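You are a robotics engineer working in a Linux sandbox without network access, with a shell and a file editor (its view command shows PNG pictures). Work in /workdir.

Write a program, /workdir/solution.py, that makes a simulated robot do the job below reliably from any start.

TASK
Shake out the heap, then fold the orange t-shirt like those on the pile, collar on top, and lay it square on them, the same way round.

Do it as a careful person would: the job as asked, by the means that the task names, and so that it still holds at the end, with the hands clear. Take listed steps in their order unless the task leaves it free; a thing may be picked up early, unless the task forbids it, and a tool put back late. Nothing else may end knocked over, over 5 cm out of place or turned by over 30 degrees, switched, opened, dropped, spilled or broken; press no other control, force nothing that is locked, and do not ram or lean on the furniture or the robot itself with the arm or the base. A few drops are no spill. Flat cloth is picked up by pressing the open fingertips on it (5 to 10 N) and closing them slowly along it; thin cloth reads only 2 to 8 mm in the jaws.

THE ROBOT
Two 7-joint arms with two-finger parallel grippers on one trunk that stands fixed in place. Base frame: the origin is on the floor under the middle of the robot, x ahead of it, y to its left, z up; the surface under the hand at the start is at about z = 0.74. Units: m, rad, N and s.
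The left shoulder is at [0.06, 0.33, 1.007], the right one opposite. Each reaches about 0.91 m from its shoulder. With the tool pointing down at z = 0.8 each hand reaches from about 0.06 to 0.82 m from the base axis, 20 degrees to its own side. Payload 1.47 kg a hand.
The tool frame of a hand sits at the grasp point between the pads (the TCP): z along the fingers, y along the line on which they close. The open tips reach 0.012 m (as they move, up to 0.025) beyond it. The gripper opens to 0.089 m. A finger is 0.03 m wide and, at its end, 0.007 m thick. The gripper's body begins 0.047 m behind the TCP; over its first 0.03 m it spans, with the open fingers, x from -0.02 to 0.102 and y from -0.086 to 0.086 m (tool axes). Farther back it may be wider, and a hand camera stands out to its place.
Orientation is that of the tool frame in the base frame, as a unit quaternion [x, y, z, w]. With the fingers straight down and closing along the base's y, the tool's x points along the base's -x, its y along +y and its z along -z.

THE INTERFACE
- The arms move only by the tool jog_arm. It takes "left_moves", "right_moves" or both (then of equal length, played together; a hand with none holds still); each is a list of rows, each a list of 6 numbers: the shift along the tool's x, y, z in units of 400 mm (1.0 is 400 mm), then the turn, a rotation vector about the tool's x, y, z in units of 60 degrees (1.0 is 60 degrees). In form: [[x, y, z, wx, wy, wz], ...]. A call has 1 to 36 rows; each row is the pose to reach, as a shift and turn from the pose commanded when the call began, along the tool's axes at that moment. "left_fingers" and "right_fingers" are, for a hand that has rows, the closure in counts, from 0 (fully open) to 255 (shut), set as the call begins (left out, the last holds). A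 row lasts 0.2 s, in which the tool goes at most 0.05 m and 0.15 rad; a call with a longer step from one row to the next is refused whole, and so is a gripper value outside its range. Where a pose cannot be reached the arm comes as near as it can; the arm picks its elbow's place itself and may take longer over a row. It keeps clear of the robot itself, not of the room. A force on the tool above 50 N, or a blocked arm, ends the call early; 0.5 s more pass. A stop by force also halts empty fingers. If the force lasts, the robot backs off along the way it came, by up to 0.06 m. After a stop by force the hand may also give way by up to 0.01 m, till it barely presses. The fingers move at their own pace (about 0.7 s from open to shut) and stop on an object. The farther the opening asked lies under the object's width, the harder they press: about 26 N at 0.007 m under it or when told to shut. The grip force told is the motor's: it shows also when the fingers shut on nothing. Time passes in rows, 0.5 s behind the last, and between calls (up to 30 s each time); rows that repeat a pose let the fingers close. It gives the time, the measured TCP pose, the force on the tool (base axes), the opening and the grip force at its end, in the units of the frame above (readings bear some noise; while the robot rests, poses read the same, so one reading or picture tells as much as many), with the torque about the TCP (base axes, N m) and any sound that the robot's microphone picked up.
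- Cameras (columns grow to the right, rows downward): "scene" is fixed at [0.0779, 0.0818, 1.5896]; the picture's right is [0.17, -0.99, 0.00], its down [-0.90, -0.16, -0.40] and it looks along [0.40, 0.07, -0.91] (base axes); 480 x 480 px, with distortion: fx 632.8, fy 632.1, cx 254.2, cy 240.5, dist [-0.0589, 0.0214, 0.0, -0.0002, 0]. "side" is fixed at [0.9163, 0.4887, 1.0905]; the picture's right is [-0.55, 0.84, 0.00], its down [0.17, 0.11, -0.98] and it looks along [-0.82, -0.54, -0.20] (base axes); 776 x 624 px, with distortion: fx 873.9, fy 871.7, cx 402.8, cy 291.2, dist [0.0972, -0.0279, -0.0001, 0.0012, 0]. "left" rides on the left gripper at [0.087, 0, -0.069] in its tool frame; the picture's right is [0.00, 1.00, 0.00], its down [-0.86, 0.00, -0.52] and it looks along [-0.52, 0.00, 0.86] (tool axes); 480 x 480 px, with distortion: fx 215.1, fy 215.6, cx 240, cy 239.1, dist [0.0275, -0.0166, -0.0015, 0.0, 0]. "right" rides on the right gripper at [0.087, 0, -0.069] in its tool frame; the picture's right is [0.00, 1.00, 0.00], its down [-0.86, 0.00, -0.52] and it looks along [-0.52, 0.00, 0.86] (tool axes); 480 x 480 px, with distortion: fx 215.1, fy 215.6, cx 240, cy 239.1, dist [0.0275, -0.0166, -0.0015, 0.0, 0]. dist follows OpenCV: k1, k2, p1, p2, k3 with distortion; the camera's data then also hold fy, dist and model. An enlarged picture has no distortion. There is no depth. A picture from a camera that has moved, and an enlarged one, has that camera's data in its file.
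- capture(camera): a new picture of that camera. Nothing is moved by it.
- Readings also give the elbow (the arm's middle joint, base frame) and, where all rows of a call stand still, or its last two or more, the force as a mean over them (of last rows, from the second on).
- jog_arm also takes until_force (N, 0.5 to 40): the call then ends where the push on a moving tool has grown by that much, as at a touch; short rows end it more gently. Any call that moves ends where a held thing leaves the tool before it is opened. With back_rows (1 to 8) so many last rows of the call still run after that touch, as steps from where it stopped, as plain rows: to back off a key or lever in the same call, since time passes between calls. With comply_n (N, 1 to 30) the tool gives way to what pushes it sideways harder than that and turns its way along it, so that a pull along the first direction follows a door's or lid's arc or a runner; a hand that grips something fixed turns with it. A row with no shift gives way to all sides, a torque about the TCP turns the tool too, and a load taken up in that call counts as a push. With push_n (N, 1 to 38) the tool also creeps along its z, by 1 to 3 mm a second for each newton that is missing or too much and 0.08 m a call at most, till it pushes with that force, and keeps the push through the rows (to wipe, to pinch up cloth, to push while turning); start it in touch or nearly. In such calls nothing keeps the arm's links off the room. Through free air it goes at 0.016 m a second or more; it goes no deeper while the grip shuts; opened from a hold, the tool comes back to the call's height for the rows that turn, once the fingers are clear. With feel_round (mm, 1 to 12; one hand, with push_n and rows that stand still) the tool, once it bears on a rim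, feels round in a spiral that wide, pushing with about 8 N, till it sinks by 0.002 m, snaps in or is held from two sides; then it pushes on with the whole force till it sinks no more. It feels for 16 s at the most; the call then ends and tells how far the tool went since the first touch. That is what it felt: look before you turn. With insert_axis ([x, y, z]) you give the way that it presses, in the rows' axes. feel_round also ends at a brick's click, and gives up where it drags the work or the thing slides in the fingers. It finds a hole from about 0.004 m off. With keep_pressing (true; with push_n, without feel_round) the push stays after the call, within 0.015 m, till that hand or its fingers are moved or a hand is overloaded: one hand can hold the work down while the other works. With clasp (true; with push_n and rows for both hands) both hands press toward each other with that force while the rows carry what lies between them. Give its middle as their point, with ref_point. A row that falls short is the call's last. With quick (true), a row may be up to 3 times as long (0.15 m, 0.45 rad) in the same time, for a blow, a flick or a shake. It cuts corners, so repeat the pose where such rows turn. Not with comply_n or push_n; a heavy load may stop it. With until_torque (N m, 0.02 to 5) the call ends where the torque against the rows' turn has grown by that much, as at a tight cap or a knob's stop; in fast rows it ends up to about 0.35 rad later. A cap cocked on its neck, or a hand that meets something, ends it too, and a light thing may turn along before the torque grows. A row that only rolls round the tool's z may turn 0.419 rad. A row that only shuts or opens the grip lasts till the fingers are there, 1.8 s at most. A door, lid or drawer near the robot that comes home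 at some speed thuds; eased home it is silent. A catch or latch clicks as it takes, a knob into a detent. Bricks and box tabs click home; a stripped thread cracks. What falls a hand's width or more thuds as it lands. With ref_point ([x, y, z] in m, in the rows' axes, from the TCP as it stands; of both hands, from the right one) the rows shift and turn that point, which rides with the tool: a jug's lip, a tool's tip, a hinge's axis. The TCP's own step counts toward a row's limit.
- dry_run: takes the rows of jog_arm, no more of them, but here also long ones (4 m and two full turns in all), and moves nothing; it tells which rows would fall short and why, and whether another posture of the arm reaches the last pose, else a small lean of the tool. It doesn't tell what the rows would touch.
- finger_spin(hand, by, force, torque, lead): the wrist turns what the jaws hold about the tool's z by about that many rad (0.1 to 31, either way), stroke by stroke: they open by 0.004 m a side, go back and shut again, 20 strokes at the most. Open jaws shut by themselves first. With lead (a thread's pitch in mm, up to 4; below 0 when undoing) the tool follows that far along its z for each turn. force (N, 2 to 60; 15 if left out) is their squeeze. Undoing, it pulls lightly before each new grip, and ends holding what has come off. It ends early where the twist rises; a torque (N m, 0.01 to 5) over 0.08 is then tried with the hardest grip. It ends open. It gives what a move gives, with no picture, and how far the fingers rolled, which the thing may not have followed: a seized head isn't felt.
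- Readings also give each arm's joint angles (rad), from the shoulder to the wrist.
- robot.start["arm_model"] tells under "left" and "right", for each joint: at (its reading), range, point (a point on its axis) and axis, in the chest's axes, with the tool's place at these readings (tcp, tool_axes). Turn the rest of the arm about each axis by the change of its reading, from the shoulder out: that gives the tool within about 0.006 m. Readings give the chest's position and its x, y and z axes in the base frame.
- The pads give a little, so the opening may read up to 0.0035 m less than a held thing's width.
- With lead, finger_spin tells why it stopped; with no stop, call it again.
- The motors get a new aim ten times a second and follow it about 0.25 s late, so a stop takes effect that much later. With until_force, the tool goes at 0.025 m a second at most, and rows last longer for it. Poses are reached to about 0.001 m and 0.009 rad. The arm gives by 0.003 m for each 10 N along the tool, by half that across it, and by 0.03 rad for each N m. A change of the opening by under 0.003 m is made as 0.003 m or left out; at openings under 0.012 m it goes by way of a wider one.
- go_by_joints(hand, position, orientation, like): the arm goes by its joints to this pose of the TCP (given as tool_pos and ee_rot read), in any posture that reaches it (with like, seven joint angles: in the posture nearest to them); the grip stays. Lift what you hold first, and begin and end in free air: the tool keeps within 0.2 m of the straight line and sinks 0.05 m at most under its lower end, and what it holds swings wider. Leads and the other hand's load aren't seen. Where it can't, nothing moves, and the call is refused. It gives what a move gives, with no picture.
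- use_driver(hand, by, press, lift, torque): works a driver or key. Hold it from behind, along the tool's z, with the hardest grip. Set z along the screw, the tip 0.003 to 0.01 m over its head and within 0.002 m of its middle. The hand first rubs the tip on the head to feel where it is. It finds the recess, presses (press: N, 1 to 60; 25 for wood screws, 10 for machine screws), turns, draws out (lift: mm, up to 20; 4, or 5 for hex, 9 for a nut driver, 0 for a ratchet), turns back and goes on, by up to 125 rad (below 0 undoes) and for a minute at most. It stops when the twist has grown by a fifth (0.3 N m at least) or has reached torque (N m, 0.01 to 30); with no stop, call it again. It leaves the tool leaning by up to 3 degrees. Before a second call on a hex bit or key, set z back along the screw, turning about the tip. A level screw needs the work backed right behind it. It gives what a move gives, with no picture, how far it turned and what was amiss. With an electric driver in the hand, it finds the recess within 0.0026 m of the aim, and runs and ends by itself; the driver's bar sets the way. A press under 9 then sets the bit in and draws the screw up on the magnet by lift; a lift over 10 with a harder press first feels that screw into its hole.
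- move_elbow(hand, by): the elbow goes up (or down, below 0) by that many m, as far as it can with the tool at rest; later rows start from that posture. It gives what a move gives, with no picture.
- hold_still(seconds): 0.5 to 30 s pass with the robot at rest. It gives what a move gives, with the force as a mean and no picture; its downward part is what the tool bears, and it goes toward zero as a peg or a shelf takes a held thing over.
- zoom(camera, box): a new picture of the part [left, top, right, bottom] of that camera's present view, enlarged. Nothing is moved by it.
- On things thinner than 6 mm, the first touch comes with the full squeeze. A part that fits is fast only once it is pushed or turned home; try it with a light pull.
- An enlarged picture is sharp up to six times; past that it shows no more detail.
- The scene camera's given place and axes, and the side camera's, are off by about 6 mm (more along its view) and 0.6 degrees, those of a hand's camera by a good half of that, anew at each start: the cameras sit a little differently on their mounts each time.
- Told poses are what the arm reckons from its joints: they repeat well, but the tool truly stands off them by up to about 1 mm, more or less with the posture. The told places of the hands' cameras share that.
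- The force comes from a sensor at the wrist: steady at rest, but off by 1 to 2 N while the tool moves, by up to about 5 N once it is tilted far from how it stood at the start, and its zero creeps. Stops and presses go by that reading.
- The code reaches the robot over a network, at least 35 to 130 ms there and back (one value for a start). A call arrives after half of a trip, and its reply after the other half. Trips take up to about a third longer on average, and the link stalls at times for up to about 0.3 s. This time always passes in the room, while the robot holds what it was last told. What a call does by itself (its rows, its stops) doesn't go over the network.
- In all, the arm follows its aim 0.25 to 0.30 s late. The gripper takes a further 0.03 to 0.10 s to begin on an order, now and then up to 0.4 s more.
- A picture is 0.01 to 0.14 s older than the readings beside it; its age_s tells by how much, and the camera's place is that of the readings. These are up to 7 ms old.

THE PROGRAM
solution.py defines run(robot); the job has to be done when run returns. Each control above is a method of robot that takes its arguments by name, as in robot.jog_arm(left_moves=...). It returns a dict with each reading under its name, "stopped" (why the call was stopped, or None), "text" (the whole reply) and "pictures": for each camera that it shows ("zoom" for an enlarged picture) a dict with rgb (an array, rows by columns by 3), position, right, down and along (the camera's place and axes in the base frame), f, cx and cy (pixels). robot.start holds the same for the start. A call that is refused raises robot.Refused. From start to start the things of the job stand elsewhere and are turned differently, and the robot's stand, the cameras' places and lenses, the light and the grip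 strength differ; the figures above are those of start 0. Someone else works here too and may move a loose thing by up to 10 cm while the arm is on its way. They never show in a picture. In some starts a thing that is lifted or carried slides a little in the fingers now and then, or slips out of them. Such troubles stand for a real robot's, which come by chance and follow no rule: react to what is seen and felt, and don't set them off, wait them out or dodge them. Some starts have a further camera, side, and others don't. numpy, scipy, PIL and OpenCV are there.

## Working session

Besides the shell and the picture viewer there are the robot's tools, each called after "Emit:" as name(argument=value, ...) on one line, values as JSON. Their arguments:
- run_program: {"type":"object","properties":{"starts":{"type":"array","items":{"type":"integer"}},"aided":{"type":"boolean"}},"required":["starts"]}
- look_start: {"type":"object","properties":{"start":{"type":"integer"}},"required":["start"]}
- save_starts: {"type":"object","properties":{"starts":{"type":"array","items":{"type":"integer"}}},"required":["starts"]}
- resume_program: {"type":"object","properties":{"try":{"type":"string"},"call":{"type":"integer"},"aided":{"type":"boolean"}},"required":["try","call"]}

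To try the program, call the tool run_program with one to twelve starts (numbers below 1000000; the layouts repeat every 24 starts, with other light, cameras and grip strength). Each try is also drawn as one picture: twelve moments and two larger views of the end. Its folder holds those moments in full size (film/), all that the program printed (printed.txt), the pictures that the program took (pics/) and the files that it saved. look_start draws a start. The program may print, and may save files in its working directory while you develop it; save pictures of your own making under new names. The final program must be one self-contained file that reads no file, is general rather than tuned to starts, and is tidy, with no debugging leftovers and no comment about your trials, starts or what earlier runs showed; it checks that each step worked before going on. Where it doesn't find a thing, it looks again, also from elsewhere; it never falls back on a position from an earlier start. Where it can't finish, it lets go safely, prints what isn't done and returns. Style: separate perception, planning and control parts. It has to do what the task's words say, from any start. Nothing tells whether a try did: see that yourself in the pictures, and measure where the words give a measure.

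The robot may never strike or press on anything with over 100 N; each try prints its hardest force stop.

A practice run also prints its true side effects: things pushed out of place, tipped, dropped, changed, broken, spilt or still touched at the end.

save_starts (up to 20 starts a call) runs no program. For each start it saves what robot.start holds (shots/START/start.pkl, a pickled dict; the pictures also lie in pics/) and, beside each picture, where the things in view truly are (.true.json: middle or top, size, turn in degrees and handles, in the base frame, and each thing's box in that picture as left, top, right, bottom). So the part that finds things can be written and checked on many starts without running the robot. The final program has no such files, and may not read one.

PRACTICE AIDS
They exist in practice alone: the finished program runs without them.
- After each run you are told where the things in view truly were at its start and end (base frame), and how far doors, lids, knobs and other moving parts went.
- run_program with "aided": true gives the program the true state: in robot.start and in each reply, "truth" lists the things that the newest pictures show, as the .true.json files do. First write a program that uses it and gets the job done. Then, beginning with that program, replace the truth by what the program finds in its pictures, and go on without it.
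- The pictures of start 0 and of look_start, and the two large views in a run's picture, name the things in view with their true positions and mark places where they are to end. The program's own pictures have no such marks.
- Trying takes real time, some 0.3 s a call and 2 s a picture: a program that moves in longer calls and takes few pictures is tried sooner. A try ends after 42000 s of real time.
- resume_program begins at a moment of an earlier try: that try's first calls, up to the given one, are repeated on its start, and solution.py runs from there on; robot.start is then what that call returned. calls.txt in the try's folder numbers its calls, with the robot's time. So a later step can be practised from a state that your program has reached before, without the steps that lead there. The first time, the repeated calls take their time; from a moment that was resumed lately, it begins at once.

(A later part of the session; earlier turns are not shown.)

View /workdir/view/starts0.png

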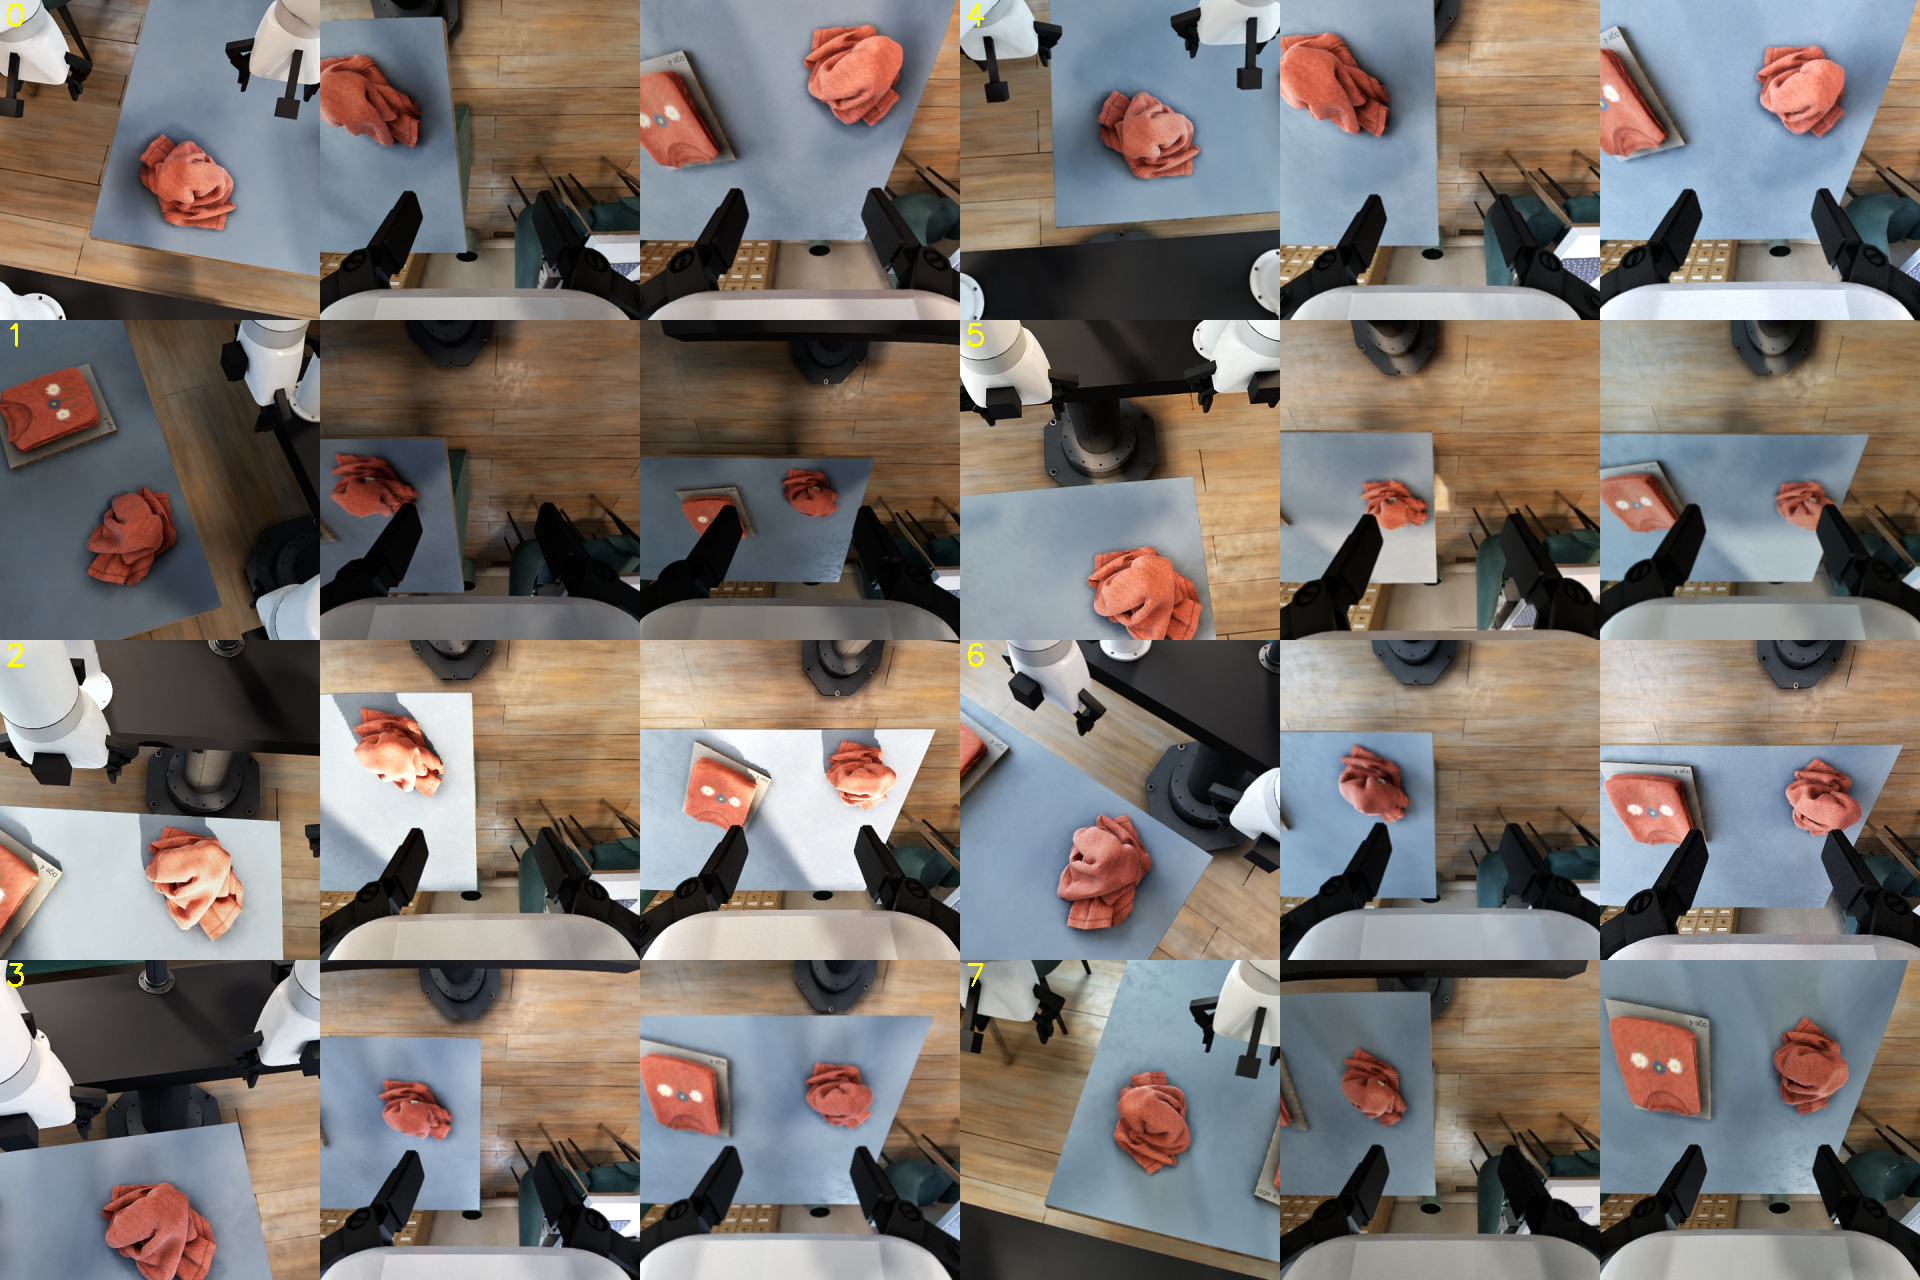

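View /workdir/view/starts1.png

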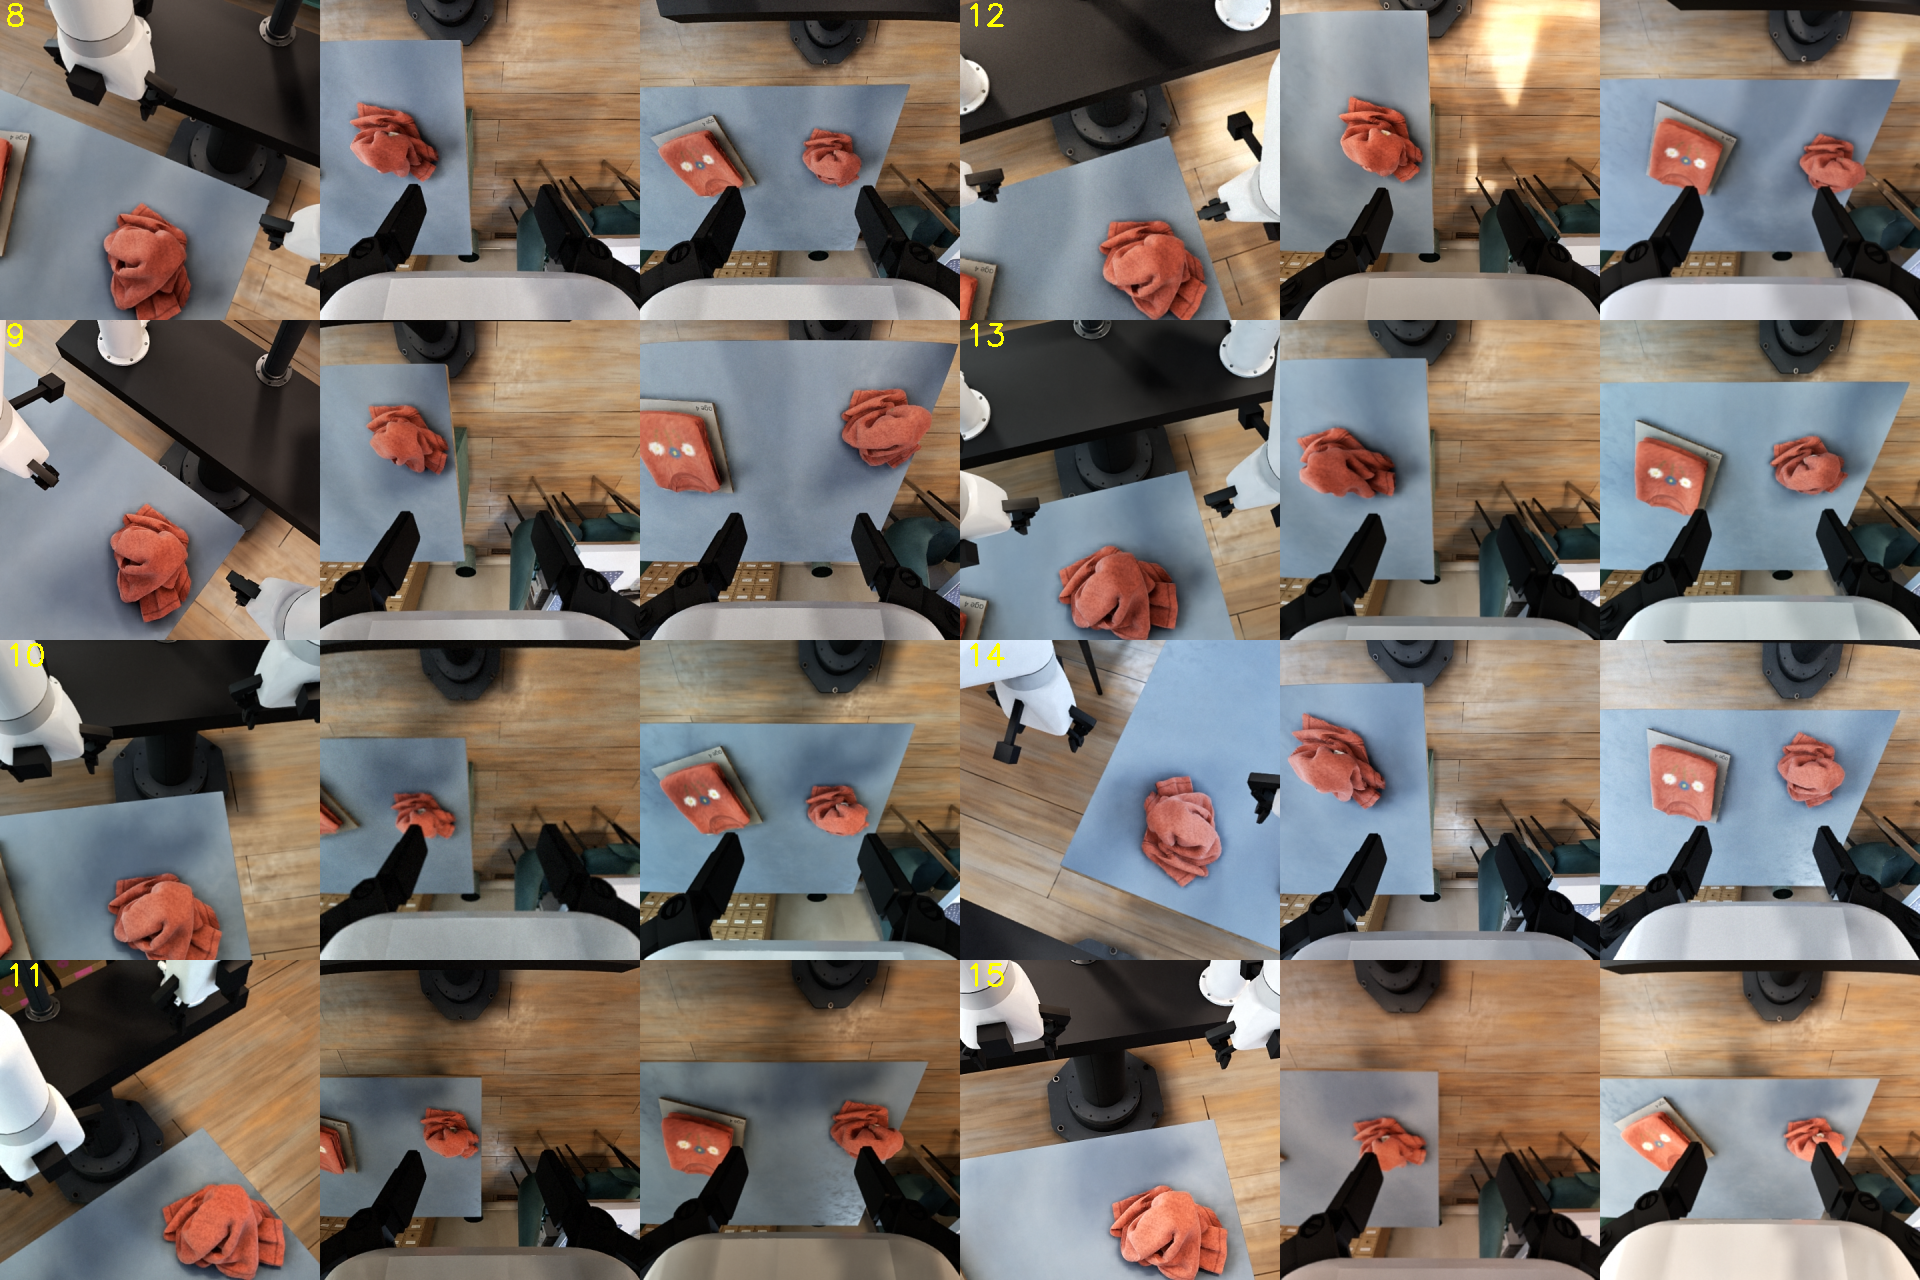

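View /workdir/view/starts2.png

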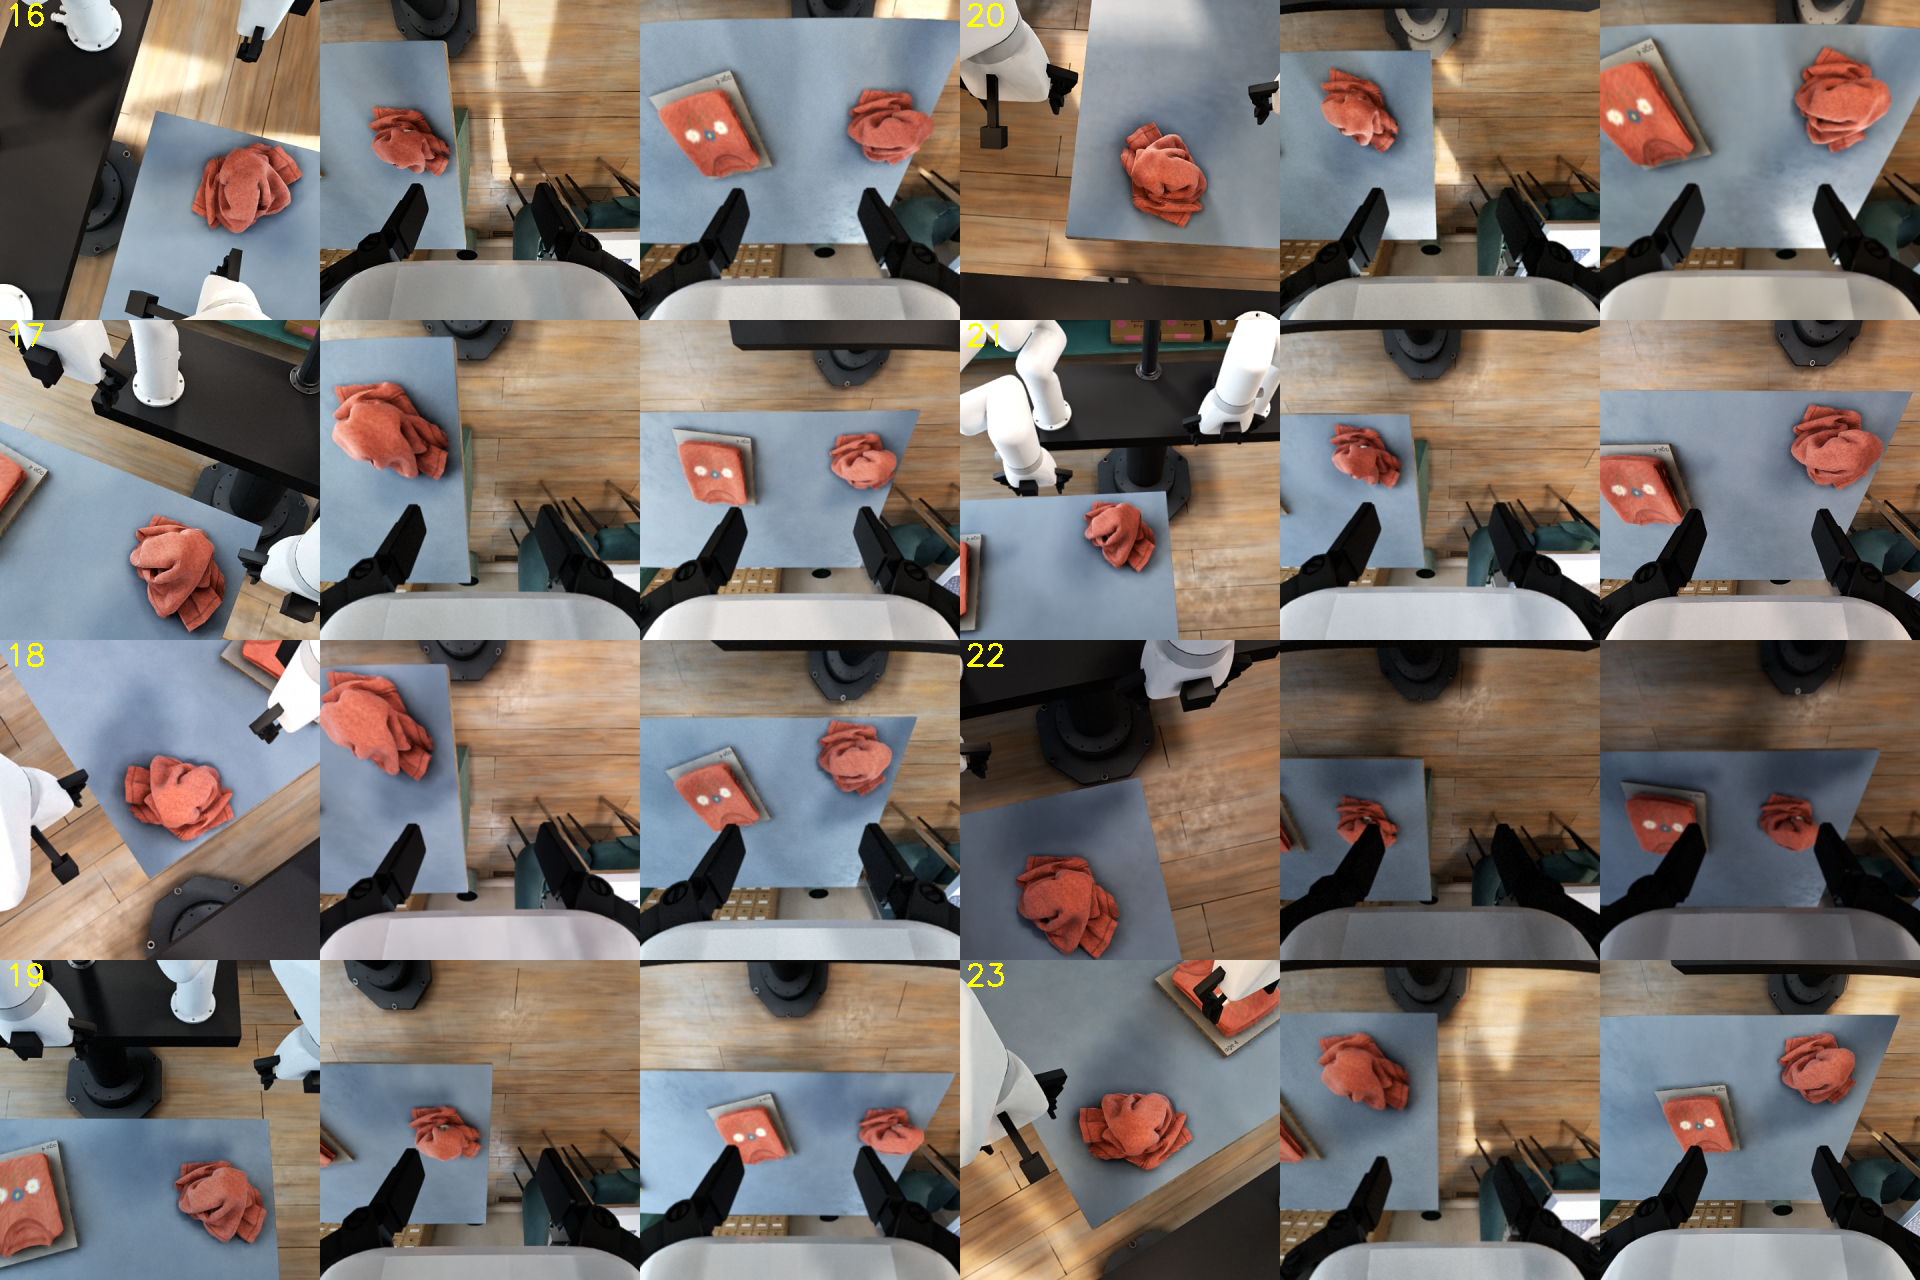

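```bash
cd /workdir; cat > dev/base.py <<'E'
import math, time, pickle
import numpy as np
import cv2
from scipy.spatial.transform import Rotation as Rot

HANDS = ("left", "right")
DOWN = np.array([[-1.0, 0, 0], [0, 1, 0], [0, 0, -1]])

def rz(a): return Rot.from_rotvec([0, 0, a]).as_matrix()
def rv(v): return Rot.from_rotvec(v).as_matrix()
def down(yaw=0.0, pitch=0.0, roll=0.0):
    """pitch>0: fingers point forward (+x at yaw 0); roll>0: fingers point to +y"""
    return rz(yaw) @ rv([roll,0,0]) @ rv([0, -pitch, 0]) @ DOWN

class Bot:
    def __init__(s, robot):
        s.r = robot; s.last = robot.start; s.n = 0; s.cmd = {}; s.sync(); s.t0=time.time()
    def pose(s, h):
        return np.array(s.last[h+"_tool_pos"]), Rot.from_quat(s.last[h+"_ee_rot"]).as_matrix()
    def sync(s):
        for h in HANDS: s.cmd[h] = s.pose(h)
    def log(s, tag):
        l = s.last
        print(f"[{l['t']:.1f} | {time.time()-s.t0:.0f}s] {tag}", *(f"{h[0]}:{np.round(l[h+'_tool_pos'],3).tolist()} F{np.round(l[h+'_force'],1).tolist()} g{l[h+'_finger_gap']*1000:.1f}" for h in HANDS), l['stopped'] or '')
    def play(s, paths, fingers=None, tag='', **kw):
        n = max(len(p) for p in paths.values())
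        for i in range(0, n, 36):
            args = dict(kw); ends = {}
            for h, path in paths.items():
                path = list(path) + [path[-1]]*(n-len(path))
                p0, R0 = s.cmd[h]
                args[h+"_moves"] = [[*(R0.T @ (p-p0)/0.4), *(Rot.from_matrix(R0.T @ R).as_rotvec()/(math.pi/3))] for p, R in path[i:i+36]]
                args[h+"_moves"] = [[float(v) for v in r] for r in args[h+"_moves"]]
                ends[h] = path[i:i+36][-1]
                if fingers and h in fingers: args[h+"_fingers"] = int(fingers[h])
            s.last = s.r.jog_arm(**args)
            for h in paths:
                if s.last['stopped'] or 'push_n' in kw or np.linalg.norm(s.pose(h)[0]-ends[h][0])>0.006: s.cmd[h] = s.pose(h)
                else: s.cmd[h] = ends[h]
            if s.last['stopped']: break
        s.log(tag)
        return s.last
    def line(s, a, b, n):
        w = Rot.from_matrix(a[1].T @ b[1]).as_rotvec()
        return [(a[0]+(np.array(b[0])-a[0])*k/n, a[1] @ rv(w*k/n)) for k in range(1, n+1)]
    def move(s, step=0.045, turn=0.14, fingers=None, tag='', opts={}, **goals):
        goals = {h: (g if isinstance(g, list) else [g]) for h, g in goals.items()}
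        paths = {h: [] for h in goals}; cur = {h: s.cmd[h] for h in goals}
        for k in range(max(len(g) for g in goals.values())):
            nx = {}
            for h, g in goals.items():
                p, R = g[min(k, len(g)-1)]
                nx[h] = (cur[h][0] if p is None else np.array(p, float), cur[h][1] if R is None else R)
            n = max(max(math.ceil(np.linalg.norm(nx[h][0]-cur[h][0])/step), math.ceil(Rot.from_matrix(cur[h][1].T @ nx[h][1]).magnitude()/turn), 1) for h in goals)
            for h in goals: paths[h] += s.line(cur[h], nx[h], n)
            cur = nx
        return s.play(paths, fingers, tag, **opts)
    def grip(s, rows=1, tag='grip', opts={}, **f):
        return s.play({h: [s.cmd[h]]*rows for h in f}, f, tag, **opts)
    def cap(s, cam, name=None):
        r = s.r.capture(camera=cam); p = r['pictures'][cam]
        if name:
            pickle.dump((p, r.get('truth')), open(f'{name}.pkl', 'wb'))
        return p
    def zoom(s, cam, box, name=None):
        r = s.r.zoom(camera=cam, box=[int(b) for b in box]); p = r['pictures']['zoom']
        if name: pickle.dump((p, r.get('truth')), open(f'{name}.pkl', 'wb'))
        return p
    def shirt(s):
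        for t in s.last.get('truth', []):
            if t['name'] == 'orange t-shirt': return t
E
cat > dev/e1.py <<'E'
def run(robot):
    b = Bot(robot)
    import os
    print(os.getcwd(), os.listdir('.'), os.cpu_count())
    print(robot.start.get('truth'))
    c = np.array(b.shirt()['centre'])
    b.move(right=([0.5,-0.35,1.05], down(0, 0.54)), tag='over pile')
    print(b.last.keys(), list(b.last['pictures'])); print(b.last['text'])
    b.cap('right','pile0')
    b.zoom('right',[140,140,340,340],'pilez')
    b.move(right=([0.55,-0.2,1.35], down(0, 0.54)), left=([c[0],c[1],0.95],down()), tag='over')
    b.cap('right','table0')
    b.cap('left','heap0')
    b.move(left=([c[0],c[1],0.80],down()), tag='down')
    b.grip(left=255)
    b.cap('left','grip0')
    b.move(left=([c[0]+0.1,c[1]-0.1,1.3],down()), right=([0.45,-0.45,1.1],down(math.pi/2,0.5)), tag='up')
    print(b.last['text'])
    for cam in ('scene','side','right','left'): b.cap(cam,'hang_'+cam)
    print(b.last.get('truth'))
    b.log('end')
E
cat > mk.sh <<'E'
#!/bin/bash
cat dev/base.py "$@" > solution.py
E
chmod +x mk.sh; ./mk.sh dev/e1.py
```

```text
(no output)
```

Emit:
run_program(starts=[0], aided=true)

```text
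start 0: the program ran to its end; ended at 14 s after 14 calls; force stops 0; side effects: fair tee is still touched; picture: runs/003_start0/film.png
truly, at the start (base frame, m): orange t-shirt middle [0.394, 0.091, 0.772], its own corners (two of the hem, then the upper outer ends) [[0.414, 0.014, 0.741], [0.392, 0.084, 0.741], [0.482, 0.158, 0.741], [0.329, 0.023, 0.741]], the middle of its top edge [0.401, 0.178, 0.745], 21% lying open; folded orange t-shirt middle [0.497, -0.347, 0.783], turned -79.0 degrees; folded orange t-shirt middle [0.495, -0.351, 0.762], turned -80.0 degrees
truly, at the end (base frame, m): orange t-shirt middle [0.465, 0.017, 1.055], its own corners (two of the hem, then the upper outer ends) [[0.478, -0.022, 0.99], [0.466, 0.012, 1.06], [0.518, 0.056, 0.985], [0.438, -0.03, 0.899]], the middle of its top edge [0.455, 0.036, 0.966], 11% lying open; folded orange t-shirt middle [0.497, -0.347, 0.783], turned -79.0 degrees; folded orange t-shirt middle [0.495, -0.351, 0.762], turned -80.0 degrees
s: [0.307, -0.532, -0.328, 2.482, -0.257, 0.641, -3.007]
right_elbow: [-0.0361, -0.3779, 1.2851]
right joints allow a turn about the tool's z of: [6.283, -0.698]
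chest position: [-0.0, -0.0002, 1.0071]
chest axes: [[1.0, -0.0001, 0.0], [0.0001, 1.0, 0.0001], [0.0, -0.0001, 1.0]]
[5.6 | 18s] over l:[0.394, 0.091, 0.95] F[0.0, 0.1, 0.1] g88.9 r:[0.55, -0.2, 1.35] F[0.0, 0.1, -0.3] g88.9 
[7.6 | 35s] down l:[0.394, 0.092, 0.8] F[0.0, 0.1, 0.6] g88.9 r:[0.55, -0.201, 1.35] F[-0.2, 0.3, -0.1] g88.9 
[10.2 | 102s] grip l:[0.394, 0.092, 0.8] F[0.0, 0.4, 0.9] g10.8 r:[0.55, -0.201, 1.35] F[-0.1, 0.0, -0.2] g88.9 
[13.0 | 182s] up l:[0.46, 0.025, 1.133] F[0.3, 0.1, -0.8] g10.8 r:[0.492, -0.344, 1.204] F[-0.2, 0.4, -0.6] g88.9 
t: 13.0
left_tool_pos: [0.4603, 0.0248, 1.1331]
left_ee_rot: [0.0, 1.0, 0.001, -0.001]
left_force: [0.3, 0.1, -0.8]
left_moment: [-0.01, 0.05, -0.03]
left_finger_gap: 0.0108
left_grip_force: 26.6
left_joint angles: [1.358, 0.171, -0.805, 1.41, 0.122, 1.613, -2.576]
left_elbow: [0.1151, 0.2539, 1.29]
right_tool_pos: [0.4916, -0.3437, 1.2039]
right_ee_rot: [-0.424, 0.869, 0.109, 0.231]
right_force: [-0.2, 0.4, -0.6]
right_moment: [-0.06, -0.03, -0.01]
right_finger_gap: 0.0889
right_grip_force: 0.0
right_joint angles: [2.522, -1.642, -0.129, 1.691, -1.559, 2.498, -3.056]
right_elbow: [0.305, -0.4961, 1.038]
right hand out of reach, approached as far as the arm can: row 8 (row 8: joint 7 at its end (1 is at the shoulder); short by 0.032 m and 0.14 rad)
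left joints allow a turn about the tool's z of: [0.524, -6.109]
right joints allow a turn about the tool's z of: [6.109, 0.0]
chest position: [0.0001, -0.0001, 1.0071]
chest axes: [[1.0, 0.0002, -0.0001], [-0.0002, 1.0, 0.0], [0.0001, 0.0, 1.0]]
[{'name': 'orange t-shirt', 'centre': [0.464, 0.019, 1.054], 'corners': [[0.551, 0.007, 1.034], [0.495, 0.099, 1.027], [0.393, 0.024, 0.94], [0.432, -0.055, 0.91]], 'top_z': 1.153, 'own_corners': [[0.478, -0.017, 0.988], [0.466, 0.014, 1.059], [0.515, 0.063, 0.986], [0.423, -0.039, 0.9]], 'lies_open': 0.12, 'neck': [0.453, 0.039, 0.966]}, {'name': 'folded orange t-shirt', 'centre': [0.497, -0.347, 0.783], 'size': [0.189, 0.229, 0.021], 'yaw': -79.0, 'tilt': 0, 'foot_top_z': [0.773, 0.793]}, {'name': 'folded orange t-shirt', 'centre': [0.495, -0.351, 0.762], 'size': [0.189, 0.229, 0.021], 'yaw': -80.0, 'tilt': 0, 'foot_top_z': [0.752, 0.773]}]
[13.0 | 207s] end l:[0.46, 0.025, 1.133] F[0.3, 0.1, -0.8] g10.8 r:[0.492, -0.344, 1.204] F[-0.2, 0.4, -0.6] g88.9
```

```bash
cd /workdir; ls -R runs | head -80; cat runs/003_start0/calls.txt | cut -c1-200; head -c 2500 runs/003_start0/printed.txt; which gcc g++ cc clang tcc rustc go as ld; pip list 2>/dev/null; lscpu | head -20
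```

```text
runs:
003_start0

runs/003_start0:
calls.txt
film
film.png
grip0.pkl
hang_left.pkl
hang_right.pkl
hang_scene.pkl
hang_side.pkl
heap0.pkl
pics
pile0.pkl
pilez.pkl
printed.txt
solution.py
table0.pkl

runs/003_start0/film:
00_0s.png
01_0s.png
02_6s.png
03_6s.png
04_6s.png
05_13s.png
06_13s.png
07_13s.png
08_13s.png
09_13s.png
10_14s.png
11_14s.png

runs/003_start0/pics:
000_left.json
000_left.png
000_right.json
000_right.png
000_scene.json
000_scene.png
000_side.json
000_side.png
002_right.json
002_right.png
003_zoom.json
003_zoom.png
006_right.json
006_right.png
007_left.json
007_left.png
010_left.json
010_left.png
013_scene.json
013_scene.png
014_side.json
014_side.png
015_right.json
015_right.png
016_left.json
016_left.png
1 2.3 s jog_arm
2 2.4 s capture
3 2.6 s zoom
4 5.6 s jog_arm
5 5.8 s capture
6 5.9 s capture
7 7.6 s jog_arm
8 10.2 s jog_arm
9 10.4 s capture
10 13.0 s jog_arm
11 13.2 s capture
12 13.3 s capture
13 13.4 s capture
14 13.6 s capture
/workdir/runs/003_start0 ['.link', 'solution.py', 'printed.txt', 'pics'] 2
[{'name': 'orange t-shirt', 'centre': [0.394, 0.091, 0.772], 'corners': [[0.501, 0.16, 0.748], [0.419, 0.197, 0.742], [0.31, 0.003, 0.743], [0.363, -0.018, 0.744]], 'top_z': 0.851, 'own_corners': [[0.414, 0.014, 0.741], [0.392, 0.084, 0.741], [0.482, 0.158, 0.741], [0.329, 0.023, 0.741]], 'lies_open': 0.21, 'neck': [0.401, 0.178, 0.745]}, {'name': 'folded orange t-shirt', 'centre': [0.497, -0.347, 0.783], 'size': [0.189, 0.229, 0.021], 'yaw': -79.0, 'tilt': 0, 'foot_top_z': [0.773, 0.793]}, {'name': 'folded orange t-shirt', 'centre': [0.495, -0.351, 0.762], 'size': [0.189, 0.229, 0.021], 'yaw': -80.0, 'tilt': 0, 'foot_top_z': [0.752, 0.773]}]
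[2.3 | 5s] over pile l:[0.42, 0.333, 1.023] F[0.2, 0.1, -0.3] g88.9 r:[0.5, -0.35, 1.05] F[0.0, 0.5, -0.3] g88.9 
dict_keys(['stopped', 'text', 't', 'left_tool_pos', 'left_ee_rot', 'left_force', 'left_moment', 'left_finger_gap', 'left_grip_force', 'left_joint angles', 'left_elbow', 'right_tool_pos', 'right_ee_rot', 'right_force', 'right_moment', 'right_finger_gap', 'right_grip_force', 'right_joint angles', 'right_elbow', "right joints allow a turn about the tool's z of", 'chest position', 'chest axes', 'truth', 'pictures']) []
t: 2.3
left_tool_pos: [0.4202, 0.3327, 1.023]
left_ee_rot: [0.0, 1.0, 0.0, 0.0]
left_force: [0.2, 0.1, -0.3]
left_moment: [-0.01, 0.03, -0.01]
left_finger_gap: 0.0889
left_grip_force: 0.0
left_joint angles: [1.079, -0.67, -0.838, 2.244, -0.487, 1.405, -2.693]
left_elbow: [0.0211, 0.484, 1.2588]
right_tool_pos: [0.5002, -0.3502, 1.0495]
right_ee_rot: [-0.003, 0.964, -0.001, 0.266]
right_force: [0.0, 0.5, -0.3]
right_moment: [-0.07, -0.02, -0.01]
right_finger_gap: 0.0889
right_grip_force: 0.1
right_joint angles: [0.307, -0.532, -0.328, 2.482, -0.257, 0.641, -3.007]
right_elbow: [-0.0361, -0.3779, 1.2851]
right joints allow a turn about the tool's z of: [6.283, -0.698]
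chest position: [-0.0, -0.0002, 1.0071]
chest axes: [[1.0, -0.0001, 0.0], [0.0001, 1.0, 0.0001], [0.0, -0.0001, 1.0]]
[5.6 | 18s] over l:[0.394, 0.091, 0.95] F[0.0, 0.1, 0.1] g88.9 r:[0.55, -0.2, 1.35] F[0.0, 0.1, -0.3] g88.9 
[7.6 | 35s] down l:[0.394, 0.092, 0.8] F[0.0, 0.1, 0.6] g88.9 r:[0.55, -0.201, 1.35] F[-0.2, 0.3, -0.1] g88.9 
[10.2 | 102s] grip l:[0.394, 0.092, 0.8] F[0.0, 0.4, 0.9] g10.8 r:[0.55, -0.201, 1.35] F[-0.1, 0.0, -0.2] g88.9 
[13.0 | 182s] up l:[0.46, 0.025, 1.133] F[0.3, 0.1, -0.8] g10.8 r:[0.492, -0.344, 1.204] F[-0.2, 0.4, -0.6] g88.9 which: no gcc in (/usr/local/sbin:/usr/local/bin:/usr/sbin:/usr/bin:/sbin:/bin)
which: no g++ in (/usr/local/sbin:/usr/local/bin:/usr/sbin:/usr/bin:/sbin:/bin)
which: no cc in (/usr/local/sbin:/usr/local/bin:/usr/sbin:/usr/bin:/sbin:/bin)
which: no clang in (/usr/local/sbin:/usr/local/bin:/usr/sbin:/usr/bin:/sbin:/bin)
which: no tcc in (/usr/local/sbin:/usr/local/bin:/usr/sbin:/usr/bin:/sbin:/bin)
which: no rustc in (/usr/local/sbin:/usr/local/bin:/usr/sbin:/usr/bin:/sbin:/bin)
which: no go in (/usr/local/sbin:/usr/local/bin:/usr/sbin:/usr/bin:/sbin:/bin)
which: no as in (/usr/local/sbin:/usr/local/bin:/usr/sbin:/usr/bin:/sbin:/bin)
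which: no ld in (/usr/local/sbin:/usr/local/bin:/usr/sbin:/usr/bin:/sbin:/bin)
bash: lscpu: command not found
```

View /workdir/runs/003_start0/film.png

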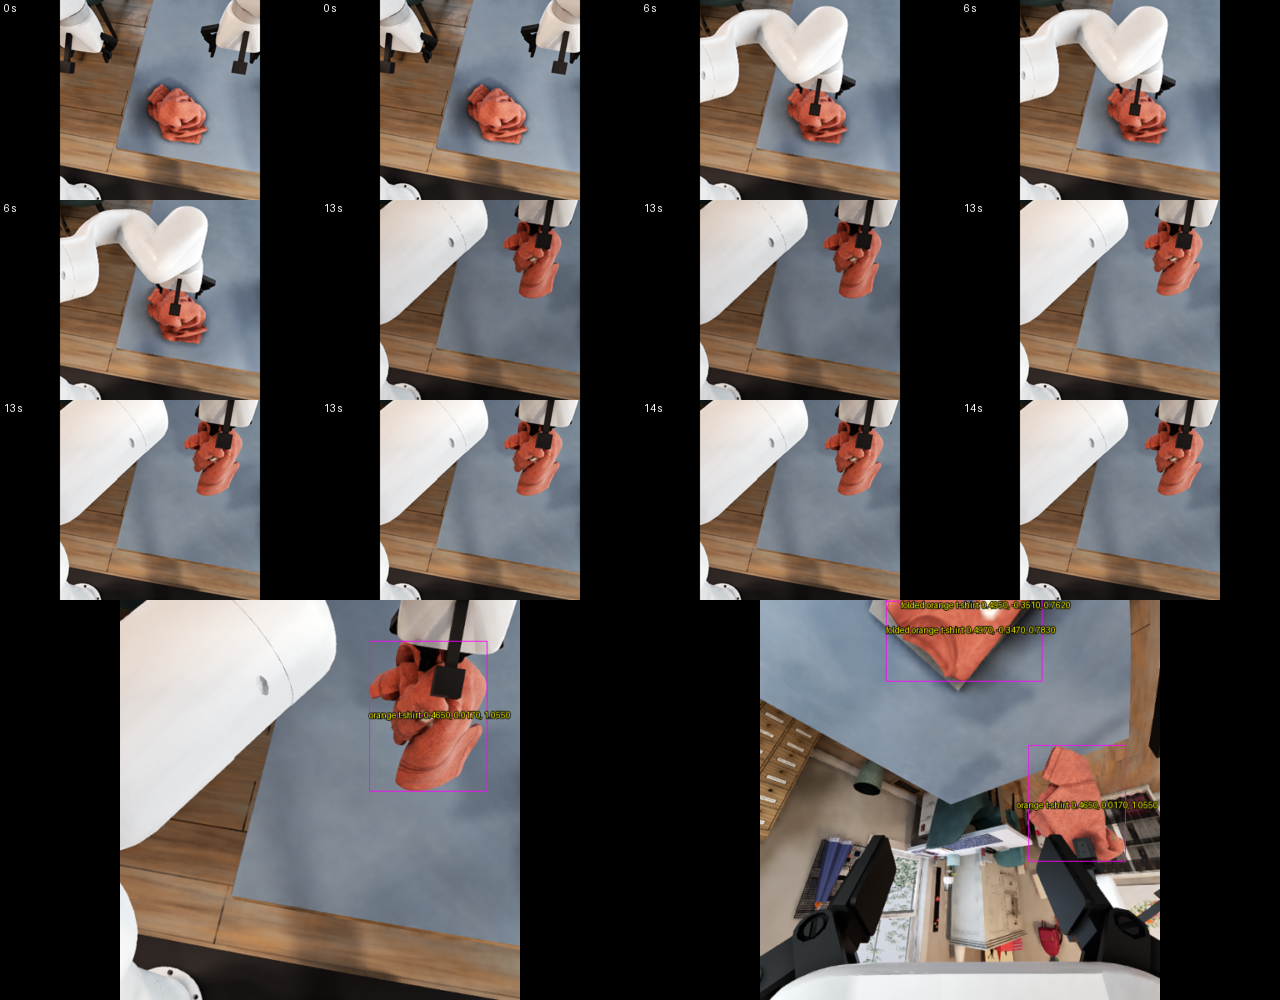

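View /workdir/view/m.png

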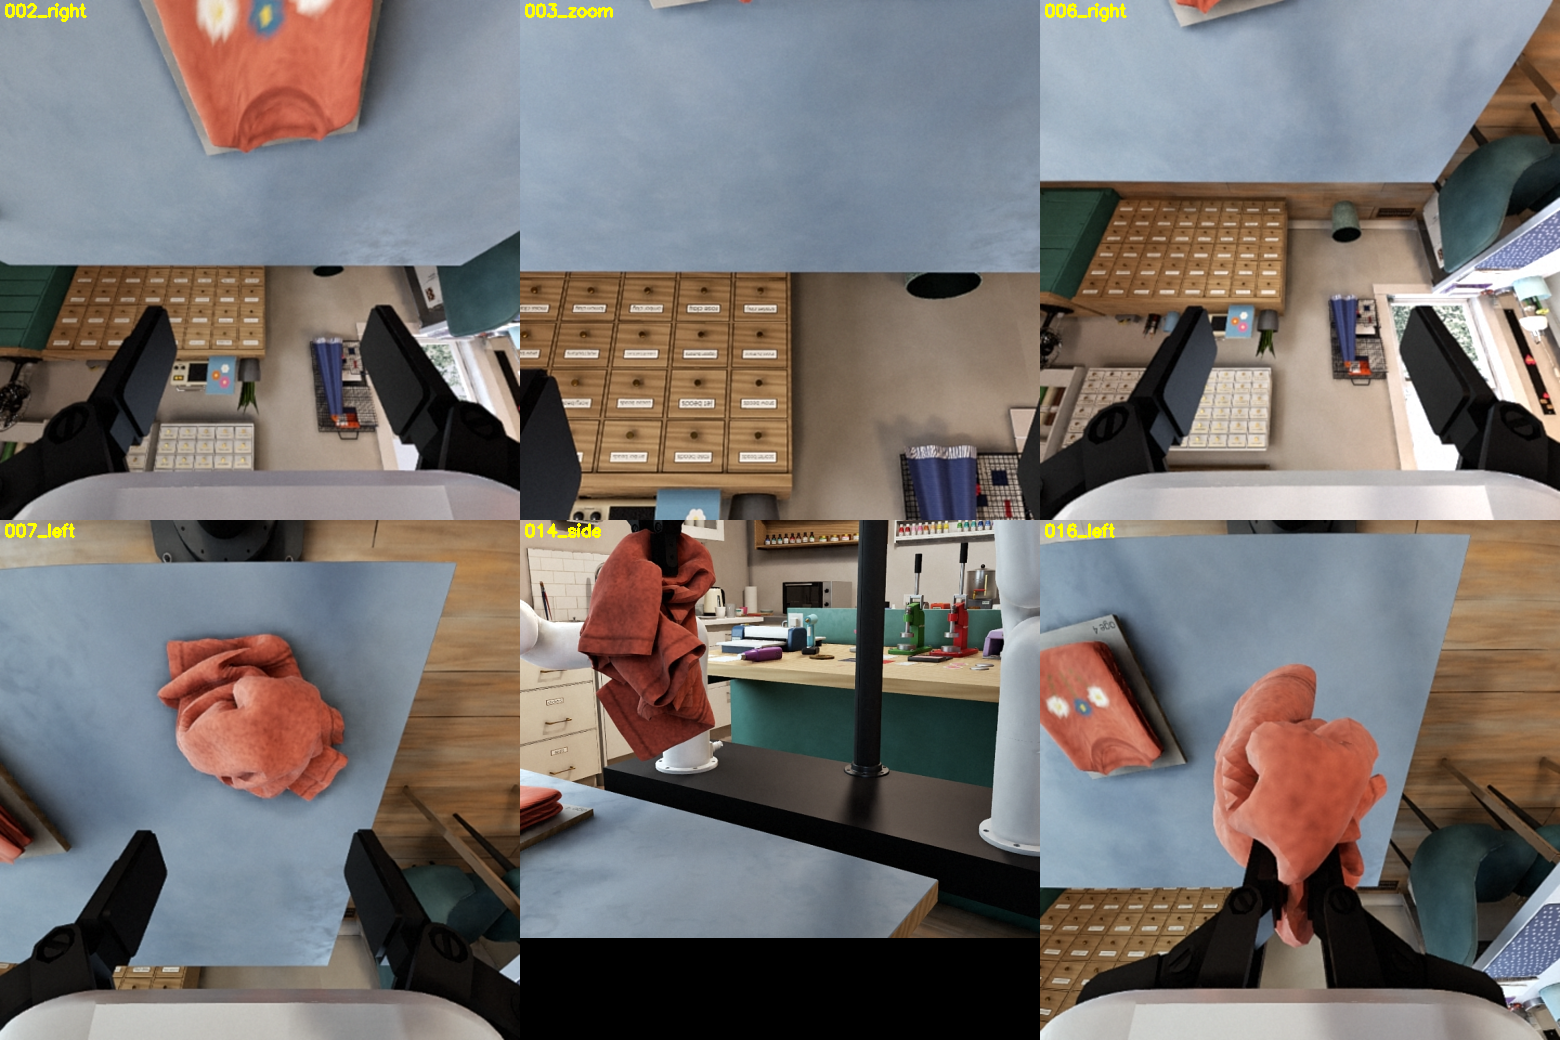

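```bash
cd /workdir; cat > dev/geo.py <<'E'
import numpy as np, cv2
def project(p, X):
    X=np.asarray(X,float); d=X-p['position']
    z=d@p['along']; x=d@p['right']/z; y=d@p['down']/z
    if 'dist' in p:
        k1,k2,p1,p2,k3=p['dist']; r2=np.minimum(x*x+y*y,3.0); k=1+r2*(k1+r2*(k2+r2*k3))
        x,y=x*k+2*p1*x*y+p2*(r2+2*x*x), y*k+p1*(r2+2*y*y)+2*p2*x*y
    uv=np.stack([p['f']*x+p['cx'],p.get('fy',p['f'])*y+p['cy']],-1)
    uv[z<=0.01]=-1e4
    return uv
def ortho(p,x0,x1,y0,y1,res=0.002,z=0.74):
    """top view: up = +x, left = +y"""
    xs=np.arange(x1,x0,-res); ys=np.arange(y1,y0,-res)
    X=np.stack([*np.meshgrid(xs,ys,indexing='ij'),np.full((len(xs),len(ys)),z)],-1)
    uv=project(p,X).astype(np.float32)
    return cv2.remap(p['rgb'],uv[...,0],uv[...,1],cv2.INTER_CUBIC)
E
cat > dev/lay.py <<'E'
import pickle,json,glob,numpy as np,cv2,sys
sys.path.insert(0,'dev')
from geo import *
from mont import mont
ims=[]
for s in range(24):
    d=pickle.load(open(f'shots/{s}/start.pkl','rb'))
    T={}
    for f in glob.glob(f'shots/{s}/pics/*.true.json'):
        for x in json.load(open(f))['things']: T[(x['name'],x['centre'][2])]=x
    h=[v for k,v in T.items() if k[0]=='orange t-shirt'][0]
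    pl=[v for k,v in T.items() if k[0].startswith('folded')]
    pl=max(pl,key=lambda v:v['centre'][2])
    oc=np.array(h['own_corners'])[:,:2]; c=np.array(h['centre'][:2]); a=oc[2]-oc[3]; ang=np.arctan2(a[1],a[0])
    R=np.array([[np.cos(ang),np.sin(ang)],[-np.sin(ang),np.cos(ang)]])
    o=ortho(d['pictures']['right'],0.1,1.3,-0.9,0.7,0.004)
    ol=ortho(d['pictures']['left'],0.1,1.3,-0.9,0.7,0.004)
    def blue(o):
        o=o.astype(float); return (o[...,2]>o[...,0]*0.93)&(o.sum(-1)>120)
    m=cv2.morphologyEx(blue(o).astype(np.uint8),cv2.MORPH_OPEN,np.ones((7,7)))
    n,lab,st,_=cv2.connectedComponentsWithStats(m); 
    k=np.bincount(lab[int((1.3-c[0])/.004)-10:int((1.3-c[0])/.004)+10,int((0.7-c[1])/.004):int((0.7-c[1])/.004)+60].ravel(),minlength=n); k[0]=0; m=lab==k.argmax()
    rows=np.where(m.sum(1)>20)[0]; near=1.3-rows.max()*.004
    r0=rows.max(); cols=np.where(m[r0-25:r0-5].sum(0)>5)[0]; left=0.7-cols.min()*.004
    pc=pl['centre']; y=np.radians(pl['yaw']); pl_left=pc[1]+abs(0.11*np.sin(y))+abs(0.1325*np.cos(y))
    print(f"{s:2d} near {near:.2f} left {left:.2f} | heap {c} ang {np.degrees(ang):.0f} rel({c[0]-near:.2f},{left-c[1]:.2f}) | pile {pc[:2]} {pl['yaw']+90:.0f} nearrel {pc[0]-near:.2f} free {left-pl_left:.2f}", np.round((np.vstack([oc,h['neck'][:2]])-c)@R.T,3).tolist() if s<5 else '')
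    ims.append(o[...,::-1])
mont(ims,'view/m.png',6,300)
E
python3 dev/lay.py
```

```text
 0 near 0.26 left 0.27 | heap [0.394 0.091] ang 41 rel(0.14,0.18) | pile [0.497, -0.347] 11 nearrel 0.24 free 0.49 [[-0.036, -0.071], [-0.006, -0.004], [0.11, -0.008], [-0.094, -0.008], [0.063, 0.061]]Traceback (most recent call last):
  File "/workdir/dev/lay.py", line 13, in <module>
    pl=max(pl,key=lambda v:v['centre'][2])
ValueError: max() iterable argument is empty
```

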